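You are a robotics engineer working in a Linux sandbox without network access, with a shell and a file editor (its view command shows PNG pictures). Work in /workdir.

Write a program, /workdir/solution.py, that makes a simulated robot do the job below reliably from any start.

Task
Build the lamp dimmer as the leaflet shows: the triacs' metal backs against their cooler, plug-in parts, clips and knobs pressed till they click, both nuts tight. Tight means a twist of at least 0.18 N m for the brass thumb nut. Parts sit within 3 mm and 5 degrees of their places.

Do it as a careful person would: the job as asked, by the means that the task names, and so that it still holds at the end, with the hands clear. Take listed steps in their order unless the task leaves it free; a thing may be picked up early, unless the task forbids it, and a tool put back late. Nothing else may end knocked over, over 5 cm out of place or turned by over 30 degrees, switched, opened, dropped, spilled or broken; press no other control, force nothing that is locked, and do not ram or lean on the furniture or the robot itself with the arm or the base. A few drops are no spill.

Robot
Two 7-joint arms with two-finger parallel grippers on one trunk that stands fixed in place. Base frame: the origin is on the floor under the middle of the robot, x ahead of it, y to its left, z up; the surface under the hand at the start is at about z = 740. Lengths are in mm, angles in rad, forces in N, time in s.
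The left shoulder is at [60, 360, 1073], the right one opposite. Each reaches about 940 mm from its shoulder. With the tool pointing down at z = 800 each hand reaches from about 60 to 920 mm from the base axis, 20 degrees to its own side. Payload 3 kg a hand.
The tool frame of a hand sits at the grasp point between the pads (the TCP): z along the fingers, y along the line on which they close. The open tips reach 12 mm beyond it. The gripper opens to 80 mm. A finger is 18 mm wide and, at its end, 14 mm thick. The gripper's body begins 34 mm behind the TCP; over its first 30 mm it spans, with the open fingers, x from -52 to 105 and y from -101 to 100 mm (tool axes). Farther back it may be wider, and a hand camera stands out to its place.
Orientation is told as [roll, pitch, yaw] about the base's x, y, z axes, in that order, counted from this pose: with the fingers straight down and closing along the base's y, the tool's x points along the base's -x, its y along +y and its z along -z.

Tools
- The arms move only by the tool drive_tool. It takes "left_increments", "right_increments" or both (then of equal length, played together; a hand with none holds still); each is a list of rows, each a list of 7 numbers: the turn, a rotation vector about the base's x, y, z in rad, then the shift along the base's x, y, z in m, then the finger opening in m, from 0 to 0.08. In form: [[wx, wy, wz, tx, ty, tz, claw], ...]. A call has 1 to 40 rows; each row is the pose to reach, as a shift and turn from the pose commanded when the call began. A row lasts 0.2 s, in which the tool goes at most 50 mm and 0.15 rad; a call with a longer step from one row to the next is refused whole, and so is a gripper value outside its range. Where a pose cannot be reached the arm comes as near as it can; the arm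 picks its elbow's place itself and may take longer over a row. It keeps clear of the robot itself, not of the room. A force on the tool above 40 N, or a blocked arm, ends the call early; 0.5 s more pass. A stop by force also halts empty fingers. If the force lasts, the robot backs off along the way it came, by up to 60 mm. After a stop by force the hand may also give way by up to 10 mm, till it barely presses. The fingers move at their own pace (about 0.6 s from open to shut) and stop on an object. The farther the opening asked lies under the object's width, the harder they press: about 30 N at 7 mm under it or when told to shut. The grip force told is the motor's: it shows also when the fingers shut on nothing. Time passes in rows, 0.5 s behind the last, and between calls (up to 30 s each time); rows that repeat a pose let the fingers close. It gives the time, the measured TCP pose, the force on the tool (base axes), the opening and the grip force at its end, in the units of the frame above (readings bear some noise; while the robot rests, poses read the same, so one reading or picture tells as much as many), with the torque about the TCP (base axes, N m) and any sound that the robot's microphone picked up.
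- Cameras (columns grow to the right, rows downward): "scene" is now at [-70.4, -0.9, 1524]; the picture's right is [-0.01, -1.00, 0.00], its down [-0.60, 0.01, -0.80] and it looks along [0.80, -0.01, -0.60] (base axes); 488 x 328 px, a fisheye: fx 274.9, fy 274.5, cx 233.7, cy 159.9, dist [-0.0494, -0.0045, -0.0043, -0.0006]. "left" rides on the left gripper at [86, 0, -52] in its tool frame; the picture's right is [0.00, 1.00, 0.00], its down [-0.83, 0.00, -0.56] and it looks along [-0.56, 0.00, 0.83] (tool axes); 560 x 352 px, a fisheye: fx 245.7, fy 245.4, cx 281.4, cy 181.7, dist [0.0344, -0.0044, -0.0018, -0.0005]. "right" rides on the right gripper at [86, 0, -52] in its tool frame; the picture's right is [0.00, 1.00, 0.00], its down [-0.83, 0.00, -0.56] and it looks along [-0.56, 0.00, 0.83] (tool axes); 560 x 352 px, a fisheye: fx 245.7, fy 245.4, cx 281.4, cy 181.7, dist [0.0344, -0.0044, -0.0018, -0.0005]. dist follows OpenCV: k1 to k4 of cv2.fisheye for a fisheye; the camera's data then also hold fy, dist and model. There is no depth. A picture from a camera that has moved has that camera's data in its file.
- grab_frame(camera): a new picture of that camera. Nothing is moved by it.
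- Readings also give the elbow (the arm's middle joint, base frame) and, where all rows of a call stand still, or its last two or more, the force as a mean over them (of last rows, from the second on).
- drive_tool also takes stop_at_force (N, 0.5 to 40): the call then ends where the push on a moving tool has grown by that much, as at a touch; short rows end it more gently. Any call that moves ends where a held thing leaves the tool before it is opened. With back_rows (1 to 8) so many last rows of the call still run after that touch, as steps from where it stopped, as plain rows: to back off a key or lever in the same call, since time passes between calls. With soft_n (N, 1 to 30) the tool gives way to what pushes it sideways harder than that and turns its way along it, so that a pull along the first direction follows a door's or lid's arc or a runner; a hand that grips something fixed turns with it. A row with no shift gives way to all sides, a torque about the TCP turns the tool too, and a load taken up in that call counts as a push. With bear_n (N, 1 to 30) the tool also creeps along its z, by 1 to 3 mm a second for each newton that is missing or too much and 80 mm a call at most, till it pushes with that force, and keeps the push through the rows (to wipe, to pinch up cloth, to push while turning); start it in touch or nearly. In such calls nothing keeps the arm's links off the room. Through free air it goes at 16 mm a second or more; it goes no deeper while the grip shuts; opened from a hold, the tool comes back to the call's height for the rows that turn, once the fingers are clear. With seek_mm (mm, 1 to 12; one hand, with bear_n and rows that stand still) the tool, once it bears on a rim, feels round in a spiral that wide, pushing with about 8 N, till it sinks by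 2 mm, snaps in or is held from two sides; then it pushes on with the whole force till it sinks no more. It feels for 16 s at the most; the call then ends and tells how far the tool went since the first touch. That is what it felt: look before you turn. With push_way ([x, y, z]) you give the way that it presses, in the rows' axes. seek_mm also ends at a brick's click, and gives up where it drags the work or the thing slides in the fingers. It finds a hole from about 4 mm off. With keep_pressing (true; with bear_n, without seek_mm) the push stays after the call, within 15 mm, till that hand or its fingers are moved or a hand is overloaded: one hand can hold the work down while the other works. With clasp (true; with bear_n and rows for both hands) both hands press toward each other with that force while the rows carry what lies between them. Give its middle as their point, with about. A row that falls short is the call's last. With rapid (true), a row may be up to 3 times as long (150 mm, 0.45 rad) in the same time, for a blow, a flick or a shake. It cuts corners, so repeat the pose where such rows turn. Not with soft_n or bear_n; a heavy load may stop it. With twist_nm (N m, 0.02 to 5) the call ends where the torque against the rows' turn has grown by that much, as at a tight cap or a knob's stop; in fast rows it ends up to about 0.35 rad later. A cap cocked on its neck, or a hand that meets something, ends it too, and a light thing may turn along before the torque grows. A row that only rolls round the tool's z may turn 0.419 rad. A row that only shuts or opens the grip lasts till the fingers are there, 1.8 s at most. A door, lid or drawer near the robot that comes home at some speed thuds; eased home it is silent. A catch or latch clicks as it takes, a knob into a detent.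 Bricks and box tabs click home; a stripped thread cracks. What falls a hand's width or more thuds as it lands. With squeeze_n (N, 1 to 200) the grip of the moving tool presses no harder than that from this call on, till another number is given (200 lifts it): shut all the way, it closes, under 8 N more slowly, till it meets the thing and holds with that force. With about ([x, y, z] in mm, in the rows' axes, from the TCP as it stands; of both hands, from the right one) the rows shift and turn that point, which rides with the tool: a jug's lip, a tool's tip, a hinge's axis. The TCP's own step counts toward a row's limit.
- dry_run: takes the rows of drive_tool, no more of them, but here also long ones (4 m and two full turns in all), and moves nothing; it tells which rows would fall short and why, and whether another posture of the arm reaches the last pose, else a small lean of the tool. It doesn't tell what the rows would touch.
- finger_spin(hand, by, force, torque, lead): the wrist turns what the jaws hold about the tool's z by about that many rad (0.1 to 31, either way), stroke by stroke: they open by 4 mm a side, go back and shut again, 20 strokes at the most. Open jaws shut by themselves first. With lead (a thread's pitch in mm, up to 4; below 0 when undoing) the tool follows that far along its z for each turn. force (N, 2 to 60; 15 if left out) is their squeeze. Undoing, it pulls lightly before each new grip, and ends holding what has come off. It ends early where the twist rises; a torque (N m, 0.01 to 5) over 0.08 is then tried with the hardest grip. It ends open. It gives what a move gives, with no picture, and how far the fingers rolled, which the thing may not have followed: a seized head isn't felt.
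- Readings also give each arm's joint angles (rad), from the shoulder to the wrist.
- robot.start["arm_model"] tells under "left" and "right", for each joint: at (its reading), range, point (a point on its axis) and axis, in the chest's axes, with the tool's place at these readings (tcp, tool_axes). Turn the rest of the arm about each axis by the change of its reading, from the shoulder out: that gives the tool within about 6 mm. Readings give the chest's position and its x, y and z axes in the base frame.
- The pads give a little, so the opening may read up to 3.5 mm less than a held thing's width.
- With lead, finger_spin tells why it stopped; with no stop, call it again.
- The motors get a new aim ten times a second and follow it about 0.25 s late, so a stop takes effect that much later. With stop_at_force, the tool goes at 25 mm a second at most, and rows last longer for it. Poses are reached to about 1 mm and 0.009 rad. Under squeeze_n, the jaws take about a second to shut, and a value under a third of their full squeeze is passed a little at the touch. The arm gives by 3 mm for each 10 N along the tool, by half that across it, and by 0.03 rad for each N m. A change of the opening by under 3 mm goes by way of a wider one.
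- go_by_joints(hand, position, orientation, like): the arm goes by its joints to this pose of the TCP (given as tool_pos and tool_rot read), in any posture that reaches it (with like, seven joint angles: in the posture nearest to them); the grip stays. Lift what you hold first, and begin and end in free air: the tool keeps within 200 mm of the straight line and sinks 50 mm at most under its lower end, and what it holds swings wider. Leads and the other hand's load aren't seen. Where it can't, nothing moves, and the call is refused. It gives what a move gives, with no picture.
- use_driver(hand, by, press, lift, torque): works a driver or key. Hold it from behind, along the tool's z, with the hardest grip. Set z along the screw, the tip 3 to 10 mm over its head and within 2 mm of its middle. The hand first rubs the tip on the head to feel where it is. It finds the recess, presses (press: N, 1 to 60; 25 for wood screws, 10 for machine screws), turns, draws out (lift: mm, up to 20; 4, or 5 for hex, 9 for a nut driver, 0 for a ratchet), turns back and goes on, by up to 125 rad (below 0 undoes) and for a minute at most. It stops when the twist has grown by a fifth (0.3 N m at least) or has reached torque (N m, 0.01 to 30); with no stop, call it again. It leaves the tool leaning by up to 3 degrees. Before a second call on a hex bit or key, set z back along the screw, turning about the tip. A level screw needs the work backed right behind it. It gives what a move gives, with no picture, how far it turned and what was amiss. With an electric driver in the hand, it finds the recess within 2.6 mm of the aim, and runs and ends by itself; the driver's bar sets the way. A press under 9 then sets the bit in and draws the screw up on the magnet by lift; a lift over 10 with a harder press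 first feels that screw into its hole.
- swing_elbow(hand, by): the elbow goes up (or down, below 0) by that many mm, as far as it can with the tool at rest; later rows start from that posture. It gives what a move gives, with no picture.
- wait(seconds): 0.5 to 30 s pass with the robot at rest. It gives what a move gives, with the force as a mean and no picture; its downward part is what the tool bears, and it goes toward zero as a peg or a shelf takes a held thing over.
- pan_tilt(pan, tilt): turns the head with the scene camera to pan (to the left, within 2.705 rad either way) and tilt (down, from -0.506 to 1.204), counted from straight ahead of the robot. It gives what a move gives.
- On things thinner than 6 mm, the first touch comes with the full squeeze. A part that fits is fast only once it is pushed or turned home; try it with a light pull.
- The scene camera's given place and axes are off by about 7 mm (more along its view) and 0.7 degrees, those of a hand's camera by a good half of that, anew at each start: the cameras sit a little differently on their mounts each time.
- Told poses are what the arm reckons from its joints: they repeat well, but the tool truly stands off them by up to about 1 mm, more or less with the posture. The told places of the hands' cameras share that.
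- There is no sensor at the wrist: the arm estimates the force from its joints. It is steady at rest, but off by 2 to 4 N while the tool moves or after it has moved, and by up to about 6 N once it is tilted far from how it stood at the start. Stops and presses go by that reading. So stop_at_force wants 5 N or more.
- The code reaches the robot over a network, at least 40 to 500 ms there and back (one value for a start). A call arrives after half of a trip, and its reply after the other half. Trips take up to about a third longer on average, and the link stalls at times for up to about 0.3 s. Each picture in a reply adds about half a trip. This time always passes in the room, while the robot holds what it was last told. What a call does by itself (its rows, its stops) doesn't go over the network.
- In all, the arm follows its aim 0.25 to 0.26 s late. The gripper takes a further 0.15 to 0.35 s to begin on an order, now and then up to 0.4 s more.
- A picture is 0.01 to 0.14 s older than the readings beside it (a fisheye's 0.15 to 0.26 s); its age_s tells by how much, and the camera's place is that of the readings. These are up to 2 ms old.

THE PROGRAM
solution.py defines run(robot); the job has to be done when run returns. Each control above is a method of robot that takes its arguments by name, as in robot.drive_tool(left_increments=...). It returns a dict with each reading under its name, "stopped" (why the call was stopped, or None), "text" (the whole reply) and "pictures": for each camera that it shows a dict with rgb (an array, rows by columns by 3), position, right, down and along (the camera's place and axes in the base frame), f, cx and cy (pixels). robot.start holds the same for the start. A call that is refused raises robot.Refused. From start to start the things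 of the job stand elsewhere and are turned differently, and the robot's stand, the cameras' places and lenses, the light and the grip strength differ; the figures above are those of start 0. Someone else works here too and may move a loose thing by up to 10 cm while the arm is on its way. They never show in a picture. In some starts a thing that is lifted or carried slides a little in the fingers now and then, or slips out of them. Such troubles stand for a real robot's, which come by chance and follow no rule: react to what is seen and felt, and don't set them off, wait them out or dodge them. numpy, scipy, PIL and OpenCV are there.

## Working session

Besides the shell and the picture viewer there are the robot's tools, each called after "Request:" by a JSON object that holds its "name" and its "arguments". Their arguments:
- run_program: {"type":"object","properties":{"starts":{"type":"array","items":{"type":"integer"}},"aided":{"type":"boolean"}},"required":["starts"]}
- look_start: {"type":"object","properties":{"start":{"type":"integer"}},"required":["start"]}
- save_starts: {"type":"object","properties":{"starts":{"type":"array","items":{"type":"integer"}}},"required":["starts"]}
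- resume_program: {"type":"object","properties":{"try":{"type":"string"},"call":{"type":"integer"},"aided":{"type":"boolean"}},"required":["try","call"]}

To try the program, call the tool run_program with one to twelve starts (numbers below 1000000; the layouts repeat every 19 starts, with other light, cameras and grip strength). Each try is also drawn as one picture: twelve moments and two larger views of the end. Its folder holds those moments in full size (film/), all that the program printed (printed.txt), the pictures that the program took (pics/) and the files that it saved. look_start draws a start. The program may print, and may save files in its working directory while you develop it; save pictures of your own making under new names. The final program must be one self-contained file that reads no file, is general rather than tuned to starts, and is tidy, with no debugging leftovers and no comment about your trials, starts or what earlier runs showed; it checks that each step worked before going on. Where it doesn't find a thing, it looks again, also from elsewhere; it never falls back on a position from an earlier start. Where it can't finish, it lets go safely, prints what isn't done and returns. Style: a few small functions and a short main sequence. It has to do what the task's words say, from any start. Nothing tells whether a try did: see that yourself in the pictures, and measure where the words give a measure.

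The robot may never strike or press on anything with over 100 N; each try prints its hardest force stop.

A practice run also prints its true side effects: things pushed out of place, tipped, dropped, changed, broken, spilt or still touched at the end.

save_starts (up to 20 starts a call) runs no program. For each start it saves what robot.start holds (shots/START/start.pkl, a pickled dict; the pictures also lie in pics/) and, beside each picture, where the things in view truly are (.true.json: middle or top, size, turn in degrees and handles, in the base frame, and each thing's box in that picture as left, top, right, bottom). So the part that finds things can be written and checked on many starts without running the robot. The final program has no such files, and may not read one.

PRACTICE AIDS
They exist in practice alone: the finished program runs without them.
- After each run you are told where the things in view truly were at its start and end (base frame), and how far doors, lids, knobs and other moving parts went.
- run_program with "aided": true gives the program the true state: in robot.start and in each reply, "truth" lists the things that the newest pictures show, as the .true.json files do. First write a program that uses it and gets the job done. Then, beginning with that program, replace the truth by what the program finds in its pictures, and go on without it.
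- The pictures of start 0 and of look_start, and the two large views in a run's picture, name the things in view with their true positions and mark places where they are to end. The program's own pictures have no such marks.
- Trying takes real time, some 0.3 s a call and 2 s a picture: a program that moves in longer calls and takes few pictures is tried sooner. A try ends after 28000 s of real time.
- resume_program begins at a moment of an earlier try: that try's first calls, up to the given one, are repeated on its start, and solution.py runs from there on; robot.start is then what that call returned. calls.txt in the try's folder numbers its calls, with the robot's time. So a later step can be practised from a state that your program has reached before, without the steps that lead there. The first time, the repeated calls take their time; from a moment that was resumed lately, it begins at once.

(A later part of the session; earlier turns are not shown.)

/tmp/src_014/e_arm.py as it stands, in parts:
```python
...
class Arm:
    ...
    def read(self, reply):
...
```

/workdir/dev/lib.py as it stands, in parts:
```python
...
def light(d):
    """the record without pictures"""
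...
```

```bash
cd /workdir && cat > /tmp/t2.py <<'EOF'
exec(open('/workdir/dev/lib.py').read())
for d in ('013_start16','013_start12','013_start9','013_start3'):
    start,L=light('runs/'+d); print(d); n=0; last=None
    for i,(name,kw,r) in enumerate(L):
        if isinstance(r,str): continue
        if name=='finger_spin':
            h=kw['hand']; n+=1
            if n>12: break
            print(' ',i,list(kw.values()),'z %.1f'%r[h+'_tool_pos'][2],(r['stopped'] or '')[:70],r.get('fingers rolled'),r.get('strokes'),r.get('heard',''))
from collections import Counter
for s in (3,7,0,9,1,4):
    start,L=light('runs/014_start%d'%s)
    print(s,Counter((r['stopped'] or '')[:60] for n,k,r in L if n=='finger_spin'),[np.median([r[h+'_grip_force'] for n,k,r in L if n=='drive_tool' and not isinstance(r,str) and r[h+'_grip_force']>15]) for h in ('left','right')])
EOF
python3 /tmp/t2.py
```

```text
013_start16
  1050 ['right', 25, 20, 0.3, 1] z 846.0  17.802 7 
  1051 ['right', 25, 20, 0.3, 1] z 843.2  15.708 6 
  1052 ['right', 25, 20, 0.3, 1] z 842.9 the twist at the wrist rose to the torque asked for 4.555 4 
  1092 ['right', 25, 20, 0.3, 1] z 847.4  20.595 7 
  1093 ['right', 25, 20, 0.3, 1] z 844.7  15.708 6 
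  1094 ['right', 25, 20, 0.3, 1] z 843.9 the twist at the wrist rose to the torque asked for 1.937 4 
013_start12
  1000 ['left', 25, 20, 0.3, 1] z 851.9  20.42 7 
  1001 ['left', 25, 20, 0.3, 1] z 850.9  15.708 6 
  1002 ['left', 25, 20, 0.3, 1] z 852.1 the twist at the wrist rose to the torque asked for 12.531 7 
  1039 ['right', 25, 20, 0.3, 1] z 850.0  20.769 7 
  1040 ['right', 25, 20, 0.3, 1] z 849.2  15.533 6 
  1041 ['right', 25, 20, 0.3, 1] z 849.3  15.708 6 
  1042 ['right', 25, 20, 0.3, 1] z 849.2  12.566 5 
013_start9
  765 ['left', 25, 20, 0.3, 1] z 848.6  19.373 7 
  766 ['left', 25, 20, 0.3, 1] z 847.5  15.708 6 
  767 ['left', 25, 20, 0.3, 1] z 849.5  12.566 7 
  768 ['left', 25, 20, 0.3, 1] z 852.2  15.708 6 
  979 ['right', 25, 20, 0.3, 1] z 853.1  18.326 7 
  980 ['right', 25, 20, 0.3, 1] z 851.2  15.708 6 
  981 ['right', 25, 20, 0.3, 1] z 851.3 it turns too hard, or the strokes slip, at about 0.29 N m 7.871 5 
  982 ['right', 25, 20, 0.3, 1] z 854.8 the force on the tool passed its limit at 40 N (the readings are from  10.524 6 
013_start3
3 Counter({'': 52, 'the twist at the wrist rose to the torque asked for': 30}) [np.float64(30.0), np.float64(29.7)]
7 Counter({'': 97, 'the twist at the wrist rose to the torque asked for': 45, 'the grip shut on nothing': 1}) [np.float64(27.6), np.float64(27.4)]
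0 Counter({'': 73, 'the twist at the wrist rose to the torque asked for': 11}) [np.float64(29.9), np.float64(30.0)]
9 Counter({'': 73, 'the twist at the wrist rose to the torque asked for': 21, 'it turns too hard, or the strokes slip, at about 0.31 N m': 1}) [np.float64(23.0), np.float64(23.0)]
1 Counter({'': 52, 'the twist at the wrist rose to the torque asked for': 20}) [np.float64(20.0), np.float64(20.0)]
4 Counter({'': 68, 'the twist at the wrist rose to the torque asked for': 15, 'the grip shut on nothing': 1}) [np.float64(28.1), np.float64(28.5)]
```

```bash
cd /workdir && cat > /tmp/t2.py <<'EOF'
exec(open('/workdir/dev/lib.py').read())
for s in (4,0,1):
    start,L=light('runs/014_start%d'%s); print('start',s); n=0; last=None; o=[]
    for i,(name,kw,r) in enumerate(L):
        if isinstance(r,str): continue
        tt=[(t['centre'][2],t['yaw']) for t in r.get('truth') or [] if 'nut' in t['name'] and t['centre'][2]>800]
        if name=='finger_spin':
            h=kw['hand']; n+=1
            if n>30: break
            o.append('%s%.1f/%d%s %s'%(h[0],r.get('fingers rolled'),r['strokes'],'S' if r['stopped'] else '',tt))
        if name=='grab_frame' and n: o.append('pic %s'%tt)
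    print(' | '.join(o))
print(L[i][2]['truth'][-3:])
EOF
python3 /tmp/t2.py
```

```text
start 4
l12.0/5 [(839.0, 49.0)] | l12.0/5 [(837.0, 80.0)] | l12.0/6 [(835.0, 112.0)] | l12.0/7 [(834.0, -4.0)] | l3.6/4S [(834.0, -7.0)] | l3.0/3 [(834.0, -7.0)] | l12.0/5 [(834.0, -9.0)] | l12.0/7 [(834.0, -10.0)] | l12.0/5 [(834.0, -10.0)] | l12.0/5 [(834.0, -12.0)] | l12.0/5 [(834.0, -12.0)] | l12.0/5 [(834.0, -13.0)] | l12.0/6 [(834.0, -13.0)] | l12.0/7 [(834.0, -14.0)] | pic [(834.0, -14.0)] | pic [(834.0, -14.0)] | r12.0/7 [(834.0, -15.0)] | r10.3/8S [(834.0, -16.0)] | r3.0/2 [(834.0, -16.0)] | r10.1/6 [(834.0, -16.0)] | r12.0/7 [(834.0, -17.0)] | r12.0/8 [(834.0, -18.0)] | r12.0/6 [(834.0, -18.0)] | r12.0/6 [(834.0, -19.0)] | r12.0/6 [(834.0, -19.0)] | r12.0/5 [(834.0, -19.0)] | r12.0/6 [(834.0, -20.0)] | r12.0/5 [(834.0, -20.0)] | r12.0/6 [(834.0, -20.0)] | r12.0/6 [(834.0, -20.0)] | pic [(834.0, -20.0)] | pic [(834.0, -20.0)] | l12.0/6 [(834.0, -21.0)] | l12.0/7 [(834.0, -21.0)]
start 0
r12.0/5 [(839.0, -15.0)] | r12.0/6 [(837.0, 17.0)] | r12.0/5 [(835.0, 49.0)] | r12.0/5 [(834.0, -71.0)] | r12.0/6 [(834.0, -73.0)] | r12.0/6 [(834.0, -75.0)] | r12.0/6 [(834.0, -76.0)] | r12.0/7 [(834.0, -77.0)] | r12.0/5 [(834.0, -78.0)] | r12.0/5 [(834.0, -79.0)] | r12.0/5 [(834.0, -80.0)] | r12.0/6 [(834.0, -80.0)] | r7.5/9 [(834.0, -82.0)] | r4.8/7S [(834.0, -82.0)] | pic [(834.0, -82.0)] | pic [(834.0, -82.0)] | l12.0/7 [(834.0, -83.0)] | l12.0/8 [(834.0, -83.0)] | l12.0/5 [(834.0, -84.0)] | l12.0/9 [(834.0, -84.0)] | l12.0/6 [(834.0, -85.0)] | l4.8/6S [(834.0, -85.0)] | l3.0/3 [(834.0, -85.0)] | l10.1/6 [(834.0, -86.0)] | l7.4/7 [(834.0, -86.0)] | l12.0/5 [(834.0, -86.0)] | l7.9/8 [(834.0, -87.0)] | l1.7/4S [(834.0, -87.0)] | l3.0/3 [(834.0, -87.0)] | l11.1/8 [(834.0, -88.0)] | pic [(834.0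, -88.0)] | pic [(834.0, -88.0)] | l4.7/4S [(834.0, -88.0)] | l3.0/3 [(834.0, -88.0)]
start 1
r12.0/5 [(839.0, 101.0)] | r12.0/6 [(837.0, 132.0)] | r12.0/6 [(835.0, 164.0)] | r3.6/4S [(834.0, 51.0)] | r3.0/3 [(834.0, 49.0)] | r10.4/7 [(834.0, 46.0)] | r9.5/7S [(834.0, 45.0)] | r3.0/5 [(834.0, 44.0)] | r12.0/6 [(834.0, 43.0)] | r12.0/5 [(834.0, 42.0)] | r12.0/6 [(834.0, 40.0)] | r9.6/7 [(834.0, 40.0)] | r12.0/7 [(834.0, 38.0)] | r12.0/5 [(834.0, 37.0)] | pic [(834.0, 37.0)] | pic [(834.0, 37.0)] | r12.0/7 [(834.0, 36.0)] | r12.0/6 [(834.0, 35.0)] | r12.0/5 [(834.0, 34.0)] | r12.0/5 [(834.0, 34.0)] | r12.0/5 [(834.0, 34.0)] | r1.2/4S [(834.0, 33.0)] | r3.0/3 [(834.0, 33.0)] | r12.0/6 [(834.0, 33.0)] | r2.3/5S [(834.0, 33.0)] | r3.0/2 [(834.0, 32.0)] | r12.0/6 [(834.0, 32.0)] | r11.5/8 [(834.0, 32.0)] | r9.6/7 [(834.0, 31.0)] | r12.0/5 [(834.0, 31.0)] | pic [(834.0, 31.0)] | pic [(834.0, 31.0)] | r12.0/6 [(834.0, 31.0)] | r11.9/7 [(834.0, 30.0)]
[{'name': 'brass thumb nut', 'centre': [523.0, -311.0, 747.0], 'size': [26.0, 26.0, 15.0], 'yaw': 136.0, 'tilt': 0, 'foot_top_z': [740.0, 755.0]}, {'name': 'dimmer knob', 'centre': [673.0, 137.0, 756.0], 'size': [23.0, 23.0, 17.0], 'yaw': 158.0, 'tilt': 0, 'foot_top_z': [748.0, 765.0]}, {'name': 'dimmer knob', 'centre': [648.0, 220.0, 756.0], 'size': [23.0, 23.0, 17.0], 'yaw': -103.0, 'tilt': 0, 'foot_top_z': [748.0, 765.0]}]
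```

```bash
cd /workdir && awk '/TRIAC/{p=1} /CHOKE/{p=0} p' runs/014_start4/log.txt | cut -c1-200
```

```text
[70] TRIAC [-22.  26.  14.]
[78]    8 study triac 2.9/0.76 [647, 483] true [-1.6, -0.4, -0.9] tilt 0/3
[78]   plan 1.6+1.9 left w5/14 tilt 10 [ 1.  0. 18.] place tilt 10 [ 1.  0. 18.]
[83]    9 grasp triac 4.1/0.73 moved 0.9 mm 1.1 deg true [-1.1, -0.7, -0.3] tilt 0/2
[85]    10 grasp triac 4.4/0.74 moved 0.3 mm 1.9 deg true [-1.2, -0.8, -0.5] tilt 0/2
[90]   grasp w 4.2 of 5 F [-0.  1. -0.] g 35
[94]    11 in_hand triac 3.0/0.55 moved 0.8 mm 1.7 deg true [-0.2, -0.2, 0.8] tilt 1/2
[100]    12 in_hand triac 2.1/0.65 moved 0.9 mm 1.2 deg true [0.3, -0.3, 0.2] tilt 1/1
[105]    13 in_hand triac 2.5/0.64 moved 0.6 mm 0.0 deg true [0.2, -0.4, -0.5] tilt 1/0
[109]     push 7 N went 13.2 of 19.0 off [-0.2 -0.2  3.8] F [ 1. -1. -1.] w 4.2 stop snap
[113]    14 put_in triac 3.0/0.68 moved 2.1 mm 0.5 deg true [-0.5, -0.2, -0.3] tilt 1/0
[113]   misfit [0.2 0.3 1.8] 0.5 1.82661617170902
[113] TRIAC [22. 26. 14.]
[118]    15 study triac 2.9/0.76 [743, 435, 276] true [-0.7, -0.7, -1.0] tilt 0/0
[118]   plan 1.5+1.6 right w5/14 tilt 10 [-1.  0. 18.] place tilt 10 [-1.  0. 18.]
[121]    16 grasp triac 3.7/0.81 moved 0.8 mm 1.1 deg true [-0.7, -0.4, -0.3] tilt 0/0
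[123]    17 grasp triac 3.1/0.74 moved 0.4 mm 0.6 deg true [-0.5, -0.4, -0.7] tilt 0/0
[128]   grasp w 4.2 of 5 F [2. 2. 0.] g 32
[132]    18 in_hand triac 2.6/0.70 moved 0.5 mm 0.5 deg true [-0.1, -0.2, -0.0] tilt 0/0
[138]    19 in_hand triac 1.3/0.65 moved 0.8 mm 1.0 deg true [-0.2, -0.5, 0.6] tilt 0/1
[143]    20 in_hand triac 1.8/0.71 moved 0.7 mm 1.1 deg true [-0.5, -0.6, 0.9] tilt 1/1
[147]     push 7 N went 14.7 of 19.3 off [0.1 0.4 2.6] F [0. 2. 0.] w 4.2 stop 
[148]     push 15 N went 2.5 of 6.6 off [1.2 1.  0.1] F [-1.  1.  6.] w 4.2  snap
[152]    21 put_in triac 2.9/0.84 moved 1.5 mm 0.9 deg true [0.8, -0.3, 0.0] tilt 0/0
[152]   misfit [-0.   0.3  0.5] 0.8 0.5426593081994042
[152] COOLER [ 0.  41.3  0. ]
[161]    22 study coole 3.0/0.57 [7307] true [0.1, 0.2, -0.5] tilt 90/90
[161]   plan 4.0+2.1 right w13/22 tilt 30 [40. 15. 15.] -> left w24 place tilt 0 [-0.  0. 36.]
[164]    23 grasp coole 3.5/0.74 moved 1.6 mm 1.1 deg true [0.3, 1.0, -1.8] tilt 90/90
[166]    24 grasp coole 3.3/0.67 moved 1.1 mm 0.5 deg true [0.5, 0.7, -1.3] tilt 90/90
[171]   grasp w 12.2 of 13 F [-1. -0.  2.] g 26
[172]   -- hand_over
[177]    25 in_hand coole 2.1/0.64 moved 0.4 mm 0.7 deg true [-0.3, -0.2, 0.4] tilt 84/84
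[179]    26 grasp coole 1.1/0.69 moved 0.4 mm 0.4 deg true [-0.3, -0.7, -0.7] tilt 84/85
[181]    27 grasp coole 1.2/0.66 moved 0.5 mm 0.3 deg true [-0.4, -1.1, -0.8] tilt 84/84
[186]   grasp w 23.9 of 24 F [ 0. -0. -1.] g 27
[193]    28 in_hand coole 2.9/0.64 moved 0.4 mm 0.2 deg true [0.1, -0.8, -0.9] tilt 1/0
[198]    29 in_hand coole 2.7/0.64 moved 0.7 mm 0.3 deg true [0.3, -1.0, -0.4] tilt 1/0
[203]    30 in_hand coole 2.7/0.65 moved 0.6 mm 0.1 deg true [0.3, -0.4, -0.4] tilt 0/0
[208]    31 in_hand coole 2.7/0.65 moved 0.3 mm 0.1 deg true [0.2, -0.7, 0.0] tilt 0/0
[212]     push 7 N went 24.0 of 26.8 off [ 0.1 -0.5  0.8] F [1. 0. 4.] w 23.9  
[213]     push 26 N went 0.3 of 9.0 off [ 0.5 -0.7  0.5] F [-5.  6. 19.] w 23.9  
[217]    32 put_in coole 2.4/0.66 moved 0.3 mm 0.6 deg true [0.0, -0.6, -0.2] tilt 0/0
[217]   misfit [ 0.4 -0.4  0.4] 0.4 0.4485478783066128
[217] CLIP [-22.   27.7  22.4]
[223]    33 study clip 2.9/0.63 [1009] true [-0.2, -0.4, -0.7] tilt 0/1
[223]   plan 2.3+2.8 right w5/14 tilt 1 [ 0. -0. 30.] place tilt 0 [ 0. -0. 30.]
[226]    34 grasp clip 3.1/0.60 moved 0.9 mm 3.0 deg true [-0.1, -1.0, -1.3] tilt 0/2
[228]    35 grasp clip 3.0/0.60 moved 0.4 mm 1.1 deg true [-0.4, -0.6, -1.1] tilt 0/2
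[233]   grasp w 5.2 of 5 F [1. 1. 1.] g 36
[237]    36 in_hand clip 3.5/0.51 moved 0.7 mm 0.1 deg true [-0.9, 1.0, -1.2] tilt 2/0
[242]    37 in_hand clip 1.4/0.48 moved 1.6 mm 3.8 deg true [-0.5, -0.3, -0.1] tilt 2/4
[247]    38 in_hand clip 1.7/0.47 moved 0.5 mm 0.3 deg true [0.0, -0.4, -0.5] tilt 2/0
[251]     push 7 N went 16.8 of 19.5 off [0.1 0.3 0.7] F [2. 1. 4.] w 5.2  snap
[255]    39 put_in clip 2.4/0.61 moved 0.7 mm 3.2 deg true [-0.0, -0.7, -0.2] tilt 0/3
[255]   misfit [-0.1  0.5  1.3] 3.5 1.3071001239759426
[255] CLIP [22.  27.7 22.4]
[262]    40 study clip 1.6/0.27 [471, 395, 367] true [-0.8, 0.4, 0.6] tilt 0/168
[264]    41 study clip 1.8/0.50 [495, 196, 149] true [-0.7, 0.8, -0.5] tilt 0/3
[264]   plan 2.9+2.9 right w5/14 tilt 3 [-0.  0. 32.] place tilt 0 [-0.  0. 32.]
[267]    42 grasp clip 2.4/0.43 moved 1.6 mm 2.4 deg true [-1.5, -0.3, -1.4] tilt 0/2
[269]    43 grasp clip 3.4/0.49 moved 1.1 mm 5.1 deg true [-0.3, 1.1, -1.4] tilt 0/3
[274]   grasp w 4.9 of 5 F [0. 1. 0.] g 30
[278]    44 in_hand clip 2.3/0.36 moved 1.8 mm 1.5 deg true [-1.3, -0.2, -0.5] tilt 3/1
[284]    45 in_hand clip 0.2/0.48 moved 1.0 mm 0.3 deg true [-0.5, -0.3, -1.0] tilt 3/0
[289]    46 in_hand clip 0.8/0.55 moved 0.3 mm 1.1 deg true [-0.4, -0.5, -0.0] tilt 3/1
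[294]    47 in_hand clip 0.7/0.53 moved 0.4 mm 1.6 deg true [0.8, -0.4, -1.1] tilt 3/2
[298]     push 7 N went 16.4 of 19.2 off [0.7 0.2 0.9] F [-0.  2.  4.] w 4.9  snap, pop
[302]    48 put_in clip 2.5/0.56 moved 0.7 mm 2.5 deg true [0.4, -0.6, -0.4] tilt 0/2
[302]   misfit [1.2 0.8 0.5] 2.9 0.5065261232040257
```

```bash
cd /workdir && awk '/CHOKE/{n++} /FUSE/{n=0} n==2' runs/014_start1/log.txt | cut -c1-220; cat dev/ovs.py
```

```text
[370] CHOKE [58.  -4.   9.9]
[376]    61 study choke 3.2/0.57 [2150] true [0.0, -1.0, -0.1] tilt 93/95
[376]   plan 5.8+4.6 left w28/37 tilt 45 [ 8.  0. -2.] -> right w25 place tilt 10 [-2.  0. 28.]
[382]    62 grasp choke 3.3/0.61 moved 0.5 mm 0.4 deg true [0.4, -0.7, 0.1] tilt 93/95
[384]    63 grasp choke 3.5/0.49 moved 0.7 mm 1.4 deg true [0.2, -0.5, -0.5] tilt 93/95
[389]   grasp w 27.5 of 28 F [ 3. -1.  2.] g 20
[390]   -- hand_over
[395]     refused left x g g dq 0.00
[398]    64 in_hand choke 2.3/0.49 moved 1.4 mm 3.6 deg true [-0.4, -0.4, -0.3] tilt 63/62
[400]    65 grasp choke 2.6/0.41 moved 2.0 mm 1.7 deg true [0.5, -2.1, -0.7] tilt 63/61
[402]    66 grasp choke 2.1/0.38 moved 0.9 mm 1.6 deg true [0.3, -1.1, -0.3] tilt 63/61
[407]   grasp w 24.3 of 25 F [ 4. -0.  1.] g 20
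[414]    67 in_hand choke 1.9/0.51 moved 1.5 mm 4.6 deg true [-0.0, -2.1, 0.6] tilt 2/5
[419]    68 in_hand choke 1.5/0.46 moved 2.6 mm 0.2 deg true [0.6, 0.3, 0.0] tilt 7/0
[424]    69 in_hand choke 1.4/0.46 moved 0.4 mm 2.3 deg true [1.0, 0.7, 0.2] tilt 7/2
[429]    70 in_hand choke 1.5/0.46 moved 0.3 mm 1.7 deg true [0.6, 0.4, -0.4] tilt 5/2
[433]     push 7 N went 4.7 of 14.7 off [-0.2  0.4  8. ] F [ 2. -0.  4.] w 24.3 stop 
[434]     push 15 N went 0.5 of 12.0 off [0.3 0.7 7.5] F [ 1. -2.  3.] w 24.3 stop 
[435]     bear {'bear_n': 12, 'seek_mm': 3, 'push_way': [0, 0, -1], 'rest': 4} off [-1.4  3.7 -0.5] [1. 2. 2.] ['stopped in row 5 (right hand): it sank and bears again, or is held from two sides; the commanded pose is no
[436]     push 7 N went 0.0 of 1.5 off [-1.3  3.7 -0.5] F [0. 1. 6.] w 24.3  
[437]     push 28 N went 0.3 of 7.5 off [-0.7  4.6 -0.8] F [-3. -1. 18.] w 24.3  
[441]    71 put_in choke 0.4/0.29 moved 8.6 mm 18.0 deg true [0.7, 4.3, -2.3] tilt 39/18
[441] TROUBLE the choke did not stay in its seat
[441]   -- clear_hands
[452]    72 study choke 1.9/0.31 [1157] true [-0.8, 0.0, 1.5] tilt 39/44
[456]    73 study choke 2.1/0.35 [1301] true [-0.6, -0.1, 0.8] tilt 39/36
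[459]    74 study choke 1.9/0.35 [1158] true [-0.4, -0.3, 0.4] tilt 39/40
[462]    75 study choke 2.0/0.38 [1088] true [-0.7, 0.0, 0.4] tilt 39/40
[462]   NO PLAN
[462]   -- drag
[466]     push 5 N went 5.2 of 16.0  F [ 3. -1.  3.] w 0.0 stop 
[467]     bear {'bear_n': 7, 'push_way': [0, 0, -1], 'pace': 5}  [ 2. -4.  6.] []
[468] TROUBLE the choke had no room to be taken
[468]   -- clear_hands
[476]    76 study choke 2.0/0.35 [973] true [-0.8, -0.7, -0.4] tilt 40/37
[478]    77 study choke 2.0/0.41 [1092] true [-0.3, -1.0, -0.1] tilt 40/37
[481]    78 study choke 2.0/0.43 [1091] true [-0.4, -1.0, 0.4] tilt 40/41
[481]   NO PLAN
[481]   -- drag
[487]     push 5 N went 4.9 of 16.0  F [ 2. -0.  4.] w 0.0 stop 
[488]     bear {'bear_n': 7, 'push_way': [0, 0, -1], 'pace': 5}  [4. 1. 8.] []
[489] TROUBLE the choke had no room to be taken
[489]   -- clear_hands
[499]    79 study choke 2.1/0.37 [1288] true [0.1, -0.1, -1.2] tilt 43/50
[501]    80 study choke 2.0/0.42 [1236] true [0.1, -0.9, -0.3] tilt 43/46
[501]   NO PLAN
[501]   -- drag
[505]     push 5 N went 5.7 of 16.0  F [ 0. -0.  4.] w 0.0 stop 
[506]     bear {'bear_n': 7, 'push_way': [0, 0, -1], 'pace': 5}  [-0. -0.  8.] []
[507] TROUBLE the choke had no room to be taken
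[507]   -- clear_hands
[514]    81 study choke 2.2/0.42 [1362] true [0.2, -0.4, -0.7] tilt 43/44
[517]    82 study choke 2.1/0.44 [1141] true [0.1, -0.3, -0.9] tilt 43/43
[517]   NO PLAN
[523]    83 study capac 3.5/0.51 [2075, 1975] true [-0.1, 0.1, -0.1] tilt 90/89
[526]    84 study capac 3.2/0.52 [1930, 1750] true [-0.1, -0.1, -0.3] tilt 90/88
[529]    85 grasp capac 3.2/0.64 moved 0.8 mm 2.8 deg true [-0.3, -0.4, 0.4] tilt 90/89
[531]    86 grasp capac -3.6/0.01 moved 0.3 mm 0.1 deg true [52.8, 29.8, -0.4] tilt 90/88
[531] TROUBLE the capacitor is not where it was
[531]   grasp w 35.2 of 26 F [0. 0. 1.] g 0
[531]   -- clear_hands
[540]    87 study choke 2.1/0.44 [1292] true [-0.2, -0.3, -0.3] tilt 43/43
[540]   NO PLAN
[546]    88 study capac -3.2/0.11 [-962, -965, -1197] true [44.7, 47.1, -11.4] tilt 90/51
[548]    89 study capac -3.4/0.14 [-1187, -1278, -1400] true [57.2, 44.1, -15.7] tilt 90/117
[548] TROUBLE there is no way to get at the part
[548] TROUBLE a choke could not be built in
[548] GIVING UP a choke could not be built in
[548]   -- clear_hands
import sys,glob
from PIL import Image
d=sys.argv[1]; a,b=int(sys.argv[2]),int(sys.argv[3])
fs=[f for f in sorted(glob.glob(d+'/ov/*.png')) if a<=int(f.split('/')[-1][:3])<=b]
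W=1800; x=y=0; out=Image.new('RGB',(W,6000)); h=0
for f in fs:
    im=Image.open(f)
    if x+im.width>W: x=0; y+=h+4
    out.paste(im,(x,y)); x+=im.width; h=im.height
out.crop((0,0,W,y+h)).save('/tmp/o.png')
```

```bash
cd /workdir && python3 dev/ovs.py runs/014_start1 67 72 && cp /tmp/o.png /tmp/o1.png && cat > /tmp/t2.py <<'EOF'
exec(open('/workdir/dev/lib.py').read())
start,L=light('runs/014_start4'); last={}
for i,(name,kw,r) in enumerate(L[:700]):
    if isinstance(r,str): continue
    if r.get('heard'): print(i,name,r['heard'])
    for n in ('clip','triac'):
        tt=sorted((t['centre'][::-1],t['yaw'],t['tilt']) for t in r.get('truth') or [] if t['name'].endswith(n) and 625<t['centre'][0]<640 and t['centre'][2]<808 and t['centre'][1]>20)
        if tt and tt!=last.get(n): print('  ',i,name,n,tt); last[n]=tt
EOF
python3 /tmp/t2.py
```

```text
   100 drive_tool triac [([806.0, 37.0, 632.0], -91.0, 1)]
   101 drive_tool triac [([805.0, 37.0, 632.0], -91.0, 1)]
   102 drive_tool triac [([804.0, 37.0, 631.0], -91.0, 1)]
   105 drive_tool triac [([806.0, 36.0, 631.0], -91.0, 1)]
   106 drive_tool triac [([806.0, 37.0, 631.0], -91.0, 1)]
108 drive_tool snap
   108 drive_tool triac [([792.0, 36.0, 631.0], -91.0, 1)]
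   109 drive_tool triac [([790.0, 37.0, 631.0], -91.0, 1)]
   146 drive_tool triac [([790.0, 36.0, 631.0], -91.0, 1)]
147 drive_tool snap
   147 drive_tool triac [([790.0, 37.0, 632.0], -91.0, 1)]
   211 drive_tool triac [([790.0, 36.0, 632.0], -91.0, 1)]
250 drive_tool snap
   250 drive_tool clip [([805.0, 36.0, 633.0], 90.0, 2)]
   250 drive_tool triac [([790.0, 37.0, 632.0], -90.0, 2)]
   251 drive_tool clip [([806.0, 36.0, 633.0], 90.0, 0)]
297 drive_tool snap, pop
   297 drive_tool clip [([805.0, 37.0, 633.0], 90.0, 2)]
   298 drive_tool clip [([805.0, 37.0, 634.0], 90.0, 2)]
   372 drive_tool clip [([806.0, 37.0, 633.0], 90.0, 2)]
   373 drive_tool clip [([805.0, 36.0, 634.0], 90.0, 2)]
374 drive_tool snap
   374 drive_tool clip [([805.0, 37.0, 634.0], 90.0, 2)]
   375 drive_tool clip [([805.0, 36.0, 634.0], 90.0, 2)]
   420 grab_frame clip [([806.0, 36.0, 634.0], 90.0, 2)]
   430 drive_tool clip [([806.0, 37.0, 633.0], 90.0, 2)]
   430 drive_tool triac [([790.0, 37.0, 631.0], -90.0, 2)]
431 drive_tool snap
   431 drive_tool clip [([805.0, 37.0, 633.0], 90.0, 2)]
   432 drive_tool clip [([806.0, 37.0, 633.0], 90.0, 2)]
   495 drive_tool clip [([805.0, 37.0, 633.0], 90.0, 2)]
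496 drive_tool snap
   496 drive_tool clip [([805.0, 36.0, 633.0], 90.0, 2)]
   496 drive_tool triac [([790.0, 36.0, 631.0], -90.0, 2)]
   497 drive_tool triac [([790.0, 36.0, 631.0], -91.0, 2)]
   558 drive_tool clip [([806.0, 36.0, 634.0], 90.0, 2)]
559 drive_tool snap
   559 drive_tool clip [([805.0, 36.0, 633.0], 90.0, 2)]
   568 grab_frame triac [([790.0, 36.0, 632.0], -91.0, 2)]
   599 drive_tool clip [([805.0, 37.0, 633.0], 90.0, 2)]
   599 drive_tool triac [([790.0, 37.0, 632.0], -90.0, 2)]
600 drive_tool snap
   683 drive_tool triac [([790.0, 37.0, 631.0], -90.0, 2)]
   686 finger_spin clip [([805.0, 36.0, 633.0], 90.0, 1)]
   686 finger_spin triac [([790.0, 37.0, 631.0], -90.0, 1)]
   691 finger_spin clip [([805.0, 37.0, 633.0], 90.0, 1)]
   696 finger_spin clip [([805.0, 37.0, 633.0], 91.0, 1)]
```

View /tmp/o1.png

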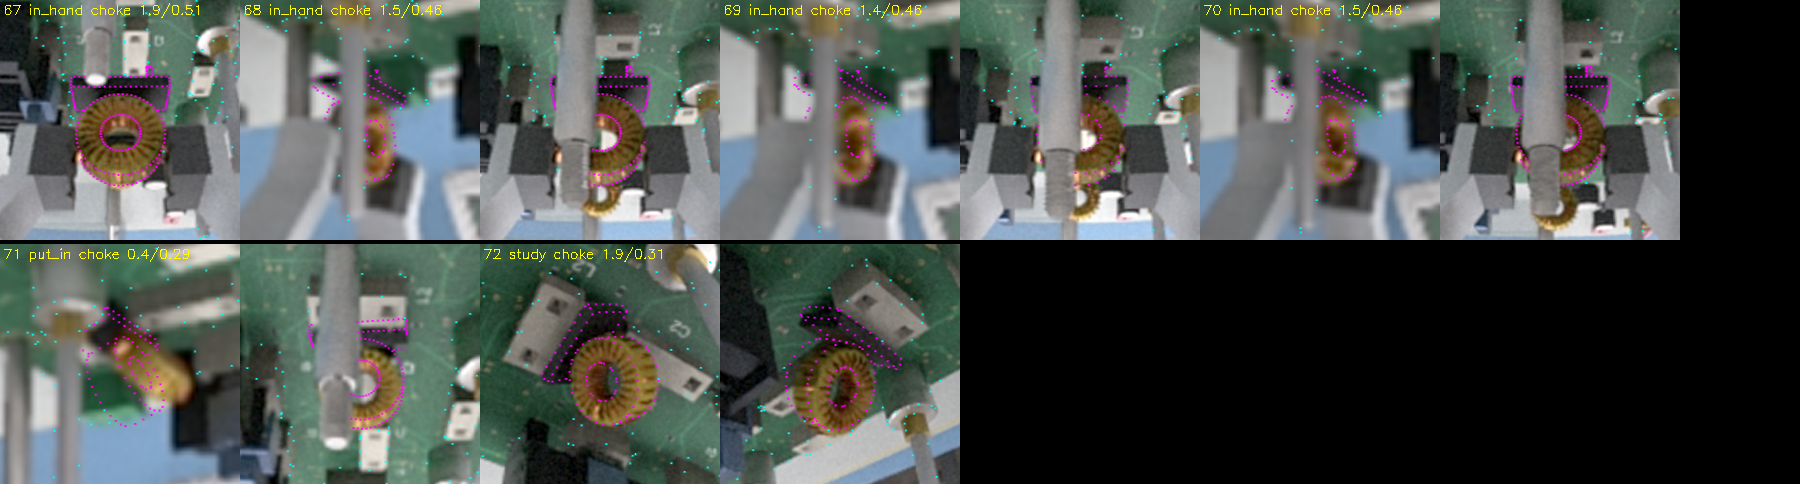

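```bash
cd /workdir && grep -n -i "pop\|HEARD [a-z]*$\|crack" runs/01[2-4]_*/log.txt | grep -v "heard: snap'" | cut -c1-200; cat > /tmp/t2.py <<'EOF'
exec(open('/workdir/dev/lib.py').read())
start,L=light('runs/014_start4'); last={}
for i,(name,kw,r) in enumerate(L):
    if isinstance(r,str): continue
    if i in (292,293,295,296,297,298,299): print(i,name,r.get('right_tool_pos'),r.get('right_ft_force'),[(t['name'][-5:],t['centre'],t['yaw'],t['tilt']) for t in r['truth'] if t['name'][-4:] in('clip','riac','oler')])
    if i>680:
        tt=sorted((t['centre'][1],) for t in r.get('truth') or [] if t['name'].endswith('clip'))
        if len(tt)==2 and tt!=last and i%4==0: print(i,tt,end=''); last=tt
print(L[297][2]['text'][-400:])
EOF
python3 /tmp/t2.py
```

```text
runs/013_start16/log.txt:8:[51]     HEARD thud
runs/014_start1/log.txt:237:[734]     HEARD thud
runs/014_start4/log.txt:81:[298]     push 7 N went 16.4 of 19.2 off [0.7 0.2 0.9] F [-0.  2.  4.] w 4.9  snap, pop
runs/014_start7/log.txt:185:[594]     HEARD thud
runs/014_start9/log.txt:127:[408]     HEARD thud
runs/014_start9/log.txt:218:[719]     HEARD thud
292 grab_frame None None [('ooler', [647.0, 14.0, 785.0], -90.0, 1), ('triac', [632.0, 37.0, 790.0], -90.0, 2), ('triac', [632.0, -7.0, 789.0], -90.0, 0), (' clip', [633.0, 36.0, 806.0], 90.0, 0), (' clip', [633.0, -7.0, 822.0], -91.0, 3)]
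293 grab_frame None None [('ooler', [647.0, 14.0, 785.0], -90.0, 1), ('triac', [632.0, 37.0, 790.0], -90.0, 2), ('triac', [632.0, -7.0, 789.0], -90.0, 0), (' clip', [633.0, 36.0, 806.0], 90.0, 0), (' clip', [633.0, -7.0, 822.0], -91.0, 3)]
295 drive_tool [632.7, -9.9, 843.7] [-0.3, 0.8, 1.4] [('ooler', [647.0, 14.0, 785.0], -90.0, 1), ('triac', [632.0, 37.0, 790.0], -90.0, 2), ('triac', [632.0, -7.0, 789.0], -90.0, 0), (' clip', [633.0, 36.0, 806.0], 90.0, 0), (' clip', [633.0, -8.0, 823.0], -90.0, 4)]
296 drive_tool [632.5, -10.1, 842.3] [0.1, 1.1, 1.0] [('ooler', [647.0, 14.0, 785.0], -90.0, 1), ('triac', [632.0, 37.0, 790.0], -90.0, 2), ('triac', [632.0, -7.0, 789.0], -90.0, 0), (' clip', [633.0, 36.0, 806.0], 90.0, 0), (' clip', [633.0, -8.0, 822.0], -91.0, 4)]
297 drive_tool [632.9, -9.6, 825.9] [-0.2, 1.6, 3.9] [('ooler', [647.0, 15.0, 784.0], -90.0, 1), ('triac', [632.0, 37.0, 790.0], -90.0, 2), ('triac', [632.0, -7.0, 789.0], -91.0, 1), (' clip', [633.0, 37.0, 805.0], 90.0, 2), (' clip', [634.0, -7.0, 805.0], -91.0, 4)]
298 drive_tool [632.8, -9.5, 826.0] [0.7, 2.4, 0.8] [('ooler', [647.0, 15.0, 784.0], -90.0, 0), ('triac', [632.0, 37.0, 790.0], -90.0, 2), ('triac', [632.0, -7.0, 789.0], -91.0, 1), (' clip', [634.0, 37.0, 805.0], 90.0, 2), (' clip', [634.0, -7.0, 805.0], -91.0, 0)]
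299 drive_tool [628.3, -10.4, 883.6] [0.0, 1.4, -0.8] [('ooler', [647.0, 15.0, 784.0], -90.0, 0), ('triac', [632.0, 37.0, 790.0], -90.0, 2), ('triac', [632.0, -7.0, 789.0], -91.0, 1), (' clip', [634.0, 37.0, 805.0], 90.0, 2), (' clip', [634.0, -7.0, 805.0], -91.0, 0)]
684 [(-7.0,), (37.0,)]688 [(-7.0,), (36.0,)]692 [(-7.0,), (37.0,)]708 [(-6.0,), (37.0,)]716 [(-6.0,), (38.0,)]732 [(-5.0,), (38.0,)]736 [(-6.0,), (38.0,)]744 [(-5.0,), (38.0,)]748 [(-6.0,), (38.0,)]796 [(-6.0,), (39.0,)]800 [(-6.0,), (38.0,)]808 [(-6.0,), (39.0,)]832 [(-7.0,), (39.0,)]848 [(-6.0,), (39.0,)]852 [(-6.0,), (40.0,)]872 [(-7.0,), (39.0,)]876 [(-7.0,), (40.0,)]880 [(-6.0,), (40.0,)]892 [(-7.0,), (40.0,)]912 [(-6.0,), (40.0,)]928 [(-7.0,), (40.0,)]964 [(-6.0,), (41.0,)]976 [(-7.0,), (40.0,)]1004 [(-6.0,), (41.0,)]1024 [(-7.0,), (41.0,)]1028 [(-6.0,), (41.0,)]1060 [(-7.0,), (41.0,)]1068 [(-6.0,), (41.0,)]1100 [(-6.0,), (42.0,)]1132 [(-5.0,), (43.0,)]1136 [(-6.0,), (42.0,)]1148 [(-5.0,), (43.0,)]st_torque: [-0.26, -0.08, 0.15]
right_width: 4.9
right_grip_force: 30.6
right_joint angles: [0.557, 0.674, -0.003, 1.77, -0.038, 0.641, -0.976]
right_elbow: [282.0, -222.0, 1268.0]
right joints allow a turn about the tool's z of: [2.793, -3.142]
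chest position: [0.0, 0.1, 1073.0]
chest axes: [[1.0, 0.0, 0.0001], [0.0, 1.0, 0.0], [-0.0001, 0.0, 1.0]]
head pan, tilt: [-0.117, 0.475]
heard: snap, pop
```

```bash
cd /workdir && awk '/CHOKE/{n++} /FUSE/{n=0} n>=1' runs/014_start0/log.txt | grep -v " grasp chok\| in_hand" | cut -c1-170; echo; awk '/CHOKE/{n++} /FUSE/{n=0} n>=1' runs/014_start7/log.txt | grep -v " grasp chok\| in_hand" | cut -c1-170
```

```text
[401] CHOKE [-58.   -4.    9.9]
[407]    55 study choke 3.0/0.50 [2179] true [-0.3, -0.3, 0.4] tilt 93/95
[407]   NO PLAN
[417]   grasp w 27.2 of 28 F [-1.  0.  1.] g 29
[418]   -- put_down
[421]     push 6 N went 13.0 of 33.0 off [  -2.5 -306.1  -24.6] F [-2.  1.  3.] w 27.2 stop 
[423] TROUBLE the choke had no room to be taken
[423]   -- clear_hands
[430]    58 study choke 2.9/0.53 [1909] true [-0.8, -0.3, 0.3] tilt 93/95
[430]   plan 5.0+4.7 right w28/37 tilt 15 [-9.  0. -2.] -> left w25 place tilt 10 [ 2. -0. 28.]
[440]   grasp w 27.2 of 28 F [0. 2. 2.] g 30
[441]   -- hand_over
[456]   grasp w 24.1 of 25 F [ 0. -1.  2.] g 30
[477]     push 7 N went 8.2 of 15.7 off [0.  0.1 5.5] F [ 0. -1.  1.] w 24.1 stop 
[478]     push 15 N went 5.7 of 9.5 off [ 0.4 -0.1 -0.2] F [-3.  0.  9.] w 24.1  snap
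[482]    67 put_in choke 2.7/0.66 moved 0.6 mm 0.9 deg true [-0.3, 1.0, 0.8] tilt 1/1
[482]   misfit [ 0.8 -0.6 -0.4] 1.0 -0.3735888059077297
[482] CHOKE [58.  -4.   9.9]
[488]    68 study choke 2.6/0.49 [1730] true [-0.3, 0.3, 0.7] tilt 93/93
[488]   NO PLAN
[488]   -- drag
[492]     push 5 N went 8.0 of 16.0  F [ 0. -1.  3.] w 0.0 stop 
[493]     bear {'bear_n': 7, 'push_way': [0, 0, -1], 'pace': 5}  [ 2. -2.  3.] []
[494] TROUBLE the choke had no room to be taken
[494]   -- clear_hands
[501]    69 study choke 2.2/0.53 [1492] true [-0.0, -0.1, 0.8] tilt 92/93
[501]   NO PLAN
[501]   -- drag
[505]     push 5 N went 7.0 of 16.0  F [1. 0. 2.] w 0.0 stop 
[506]     bear {'bear_n': 7, 'push_way': [0, 0, -1], 'pace': 5}  [ 2. -1.  1.] []
[507] TROUBLE the choke had no room to be taken
[507]   -- clear_hands
[514]    70 study choke -3.8/0.13 [-1639, -1720] true [24.2, -67.9, -4.2] tilt 93/97
[516]    71 study choke -4.0/0.07 [-1707, -1852, -1858] true [-3.6, -67.8, -9.8] tilt 93/136
[548] SURVEY cove(-307,137) chok(-363,-164) capa(-91,-107) capa(-291,-138) nut(389,-129) nut(273,-138) knob(-244,-83) knob(-159,-51) fuse(-364,-100)
[553]    72 study choke 2.9/0.57 [1997] true [-0.1, 0.5, 0.6] tilt 93/95
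[553]   NO PLAN
[553]   -- drag
[557]     push 5 N went 8.2 of 16.0  F [-0. -1.  3.] w 0.0 stop 
[558]     bear {'bear_n': 7, 'push_way': [0, 0, -1], 'pace': 5}  [ 1. -4.  1.] []
[559] TROUBLE the choke had no room to be taken
[559]   -- clear_hands
[567]    73 study choke -2.8/0.12 [-1320, -1573] true [48.7, -67.9, -5.6] tilt 93/114
[570]    74 study choke -2.5/0.11 [-827] true [19.4, -64.0, -43.0] tilt 93/110
[602] SURVEY cove(-307,137) chok(-367,-164) capa(-91,-107) nut(389,-130) capa(-291,-138) nut(273,-138) knob(-244,-83) knob(-159,-51) fuse(-364,-100)
[607]    75 study choke 2.9/0.57 [1967] true [-0.6, -0.3, 0.3] tilt 93/94
[607]   NO PLAN
[607]   -- drag
[611]     push 5 N went 8.2 of 16.0  F [ 0. -1.  2.] w 0.0 stop 
[612]     bear {'bear_n': 7, 'push_way': [0, 0, -1], 'pace': 5}  [ 0. -0.  1.] []
[613] TROUBLE the choke had no room to be taken
[613]   -- clear_hands
[621]    76 study choke -3.7/0.07 [-1025, -1084] true [-13.5, -70.8, -37.6] tilt 93/172
[624]    77 study choke -3.0/0.12 [-1347] true [14.1, -64.8, -9.1] tilt 93/152
[656] SURVEY cove(-308,138) chok(-371,-165) capa(-91,-107) capa(-291,-138) nut(389,-130) nut(272,-137) knob(-159,-51) knob(-245,-83) fuse(-364,-100)
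[661]    78 study choke 2.9/0.57 [2016] true [-0.6, 0.2, 0.2] tilt 93/95
[661]   NO PLAN
[661]   -- drag
[665]     push 5 N went 7.9 of 16.0  F [ 2. -2.  2.] w 0.0 stop 
[666]     bear {'bear_n': 7, 'push_way': [0, 0, -1], 'pace': 5}  [ 1. -1.  2.] []
[667] TROUBLE the choke had no room to be taken
[667]   -- clear_hands
[674]    79 study choke -3.4/0.14 [-1449, -1557] true [16.5, -53.3, -7.2] tilt 93/123
[677]    80 study choke -2.9/0.12 [-1257, -1316, -1392] true [35.3, -63.5, -8.6] tilt 93/144
[709] SURVEY cove(-307,137) capa(-91,-107) capa(-291,-139) nut(389,-130) nut(273,-138) chok(-373,-164) knob(-244,-83) knob(-159,-51) fuse(-364,-100)
[714]    81 study choke 2.9/0.56 [1935] true [-0.6, 0.2, 0.4] tilt 93/95
[714]   NO PLAN
[714]   -- drag
[718]     push 5 N went 8.0 of 16.0  F [ 1. -3.  3.] w 0.0 stop 
[719]     bear {'bear_n': 7, 'push_way': [0, 0, -1], 'pace': 5}  [-1. -3.  2.] []
[720] TROUBLE the choke had no room to be taken
[720] TROUBLE a choke could not be built in
[720] GIVING UP a choke could not be built in
[720]   -- clear_hands

[298] CHOKE [-58.   -4.    9.9]
[303]    50 study choke 2.9/0.52 [1966] true [0.2, 0.2, 0.4] tilt 93/95
[303]   NO PLAN
[313]   grasp w 24.8 of 25 F [-1. -0.  0.] g 27
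[314]   -- put_down
[317]     push 6 N went 13.1 of 33.0 off [-113.9  -47.6  -23.6] F [0. 1. 2.] w 24.8 stop 
[319] TROUBLE the choke had no room to be taken
[319]   -- clear_hands
[330]    53 study choke 2.7/0.56 [1932] true [0.4, -0.5, 0.2] tilt 93/95
[330]   NO PLAN
[341]   grasp w 24.1 of 25 F [ 0. -1.  2.] g 28
[342]   -- put_down
[345]     push 6 N went 12.7 of 33.0 off [-102.1 -154.4  -23.6] F [ 0. -1.  1.] w 24.1 stop 
[347] TROUBLE the choke had no room to be taken
[347]   -- clear_hands
[355]    56 study choke 2.7/0.42 [1988] true [-0.4, -0.9, 0.1] tilt 93/94
[355]   plan 4.6+4.6 right w28/37 tilt 6 [10. -0. -0.] -> left w25 place tilt 10 [-2.  0. 28.]
[366]   grasp w 27.2 of 28 F [-1. -1.  0.] g 28
[367]   -- hand_over
[381]   grasp w 24.1 of 25 F [ 1. -1.  2.] g 27
[401]     push 7 N went 6.9 of 15.3 off [-0.3  0.5  6.4] F [-0.  0.  2.] w 24.1 stop 
[402]     push 15 N went 5.6 of 10.4 off [0.1 0.3 0.8] F [-2. -1.  8.] w 24.1  snap
[406]    65 put_in choke 1.9/0.45 moved 0.5 mm 3.7 deg true [0.0, -0.2, 0.3] tilt 2/0
[406]   misfit [0.5 0.4 0.5] 3.4 0.4651319844607542
[406] CHOKE [58.  -4.   9.9]
[414]    66 study choke 3.1/0.58 [2136] true [0.4, 0.1, 0.3] tilt 97/99
[414]   plan 5.0+4.9 left w28/37 tilt 9 [-10.   0.   2.] -> right w25 place tilt 10 [-2.  0. 29.]
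[426]   grasp w 27.2 of 28 F [-0. -0.  1.] g 28
[427]   -- hand_over
[432]     refused left x g g dq 0.04
[445]   grasp w 24.1 of 25 F [ 1. -0.  2.] g 27
[465]     push 7 N went 9.4 of 15.7 off [0.  0.2 4.3] F [-1. -2. -2.] w 24.1 stop 
[466]     push 15 N went 3.6 of 8.3 off [0.4 0.4 0.7] F [-4. -3.  9.] w 24.1  snap
[470]    75 put_in choke 2.4/0.52 moved 0.4 mm 2.9 deg true [0.2, -0.2, 0.6] tilt 1/2
[470]   misfit [ 0.3 -0.   0.3] 2.8 0.32105932875515464
```

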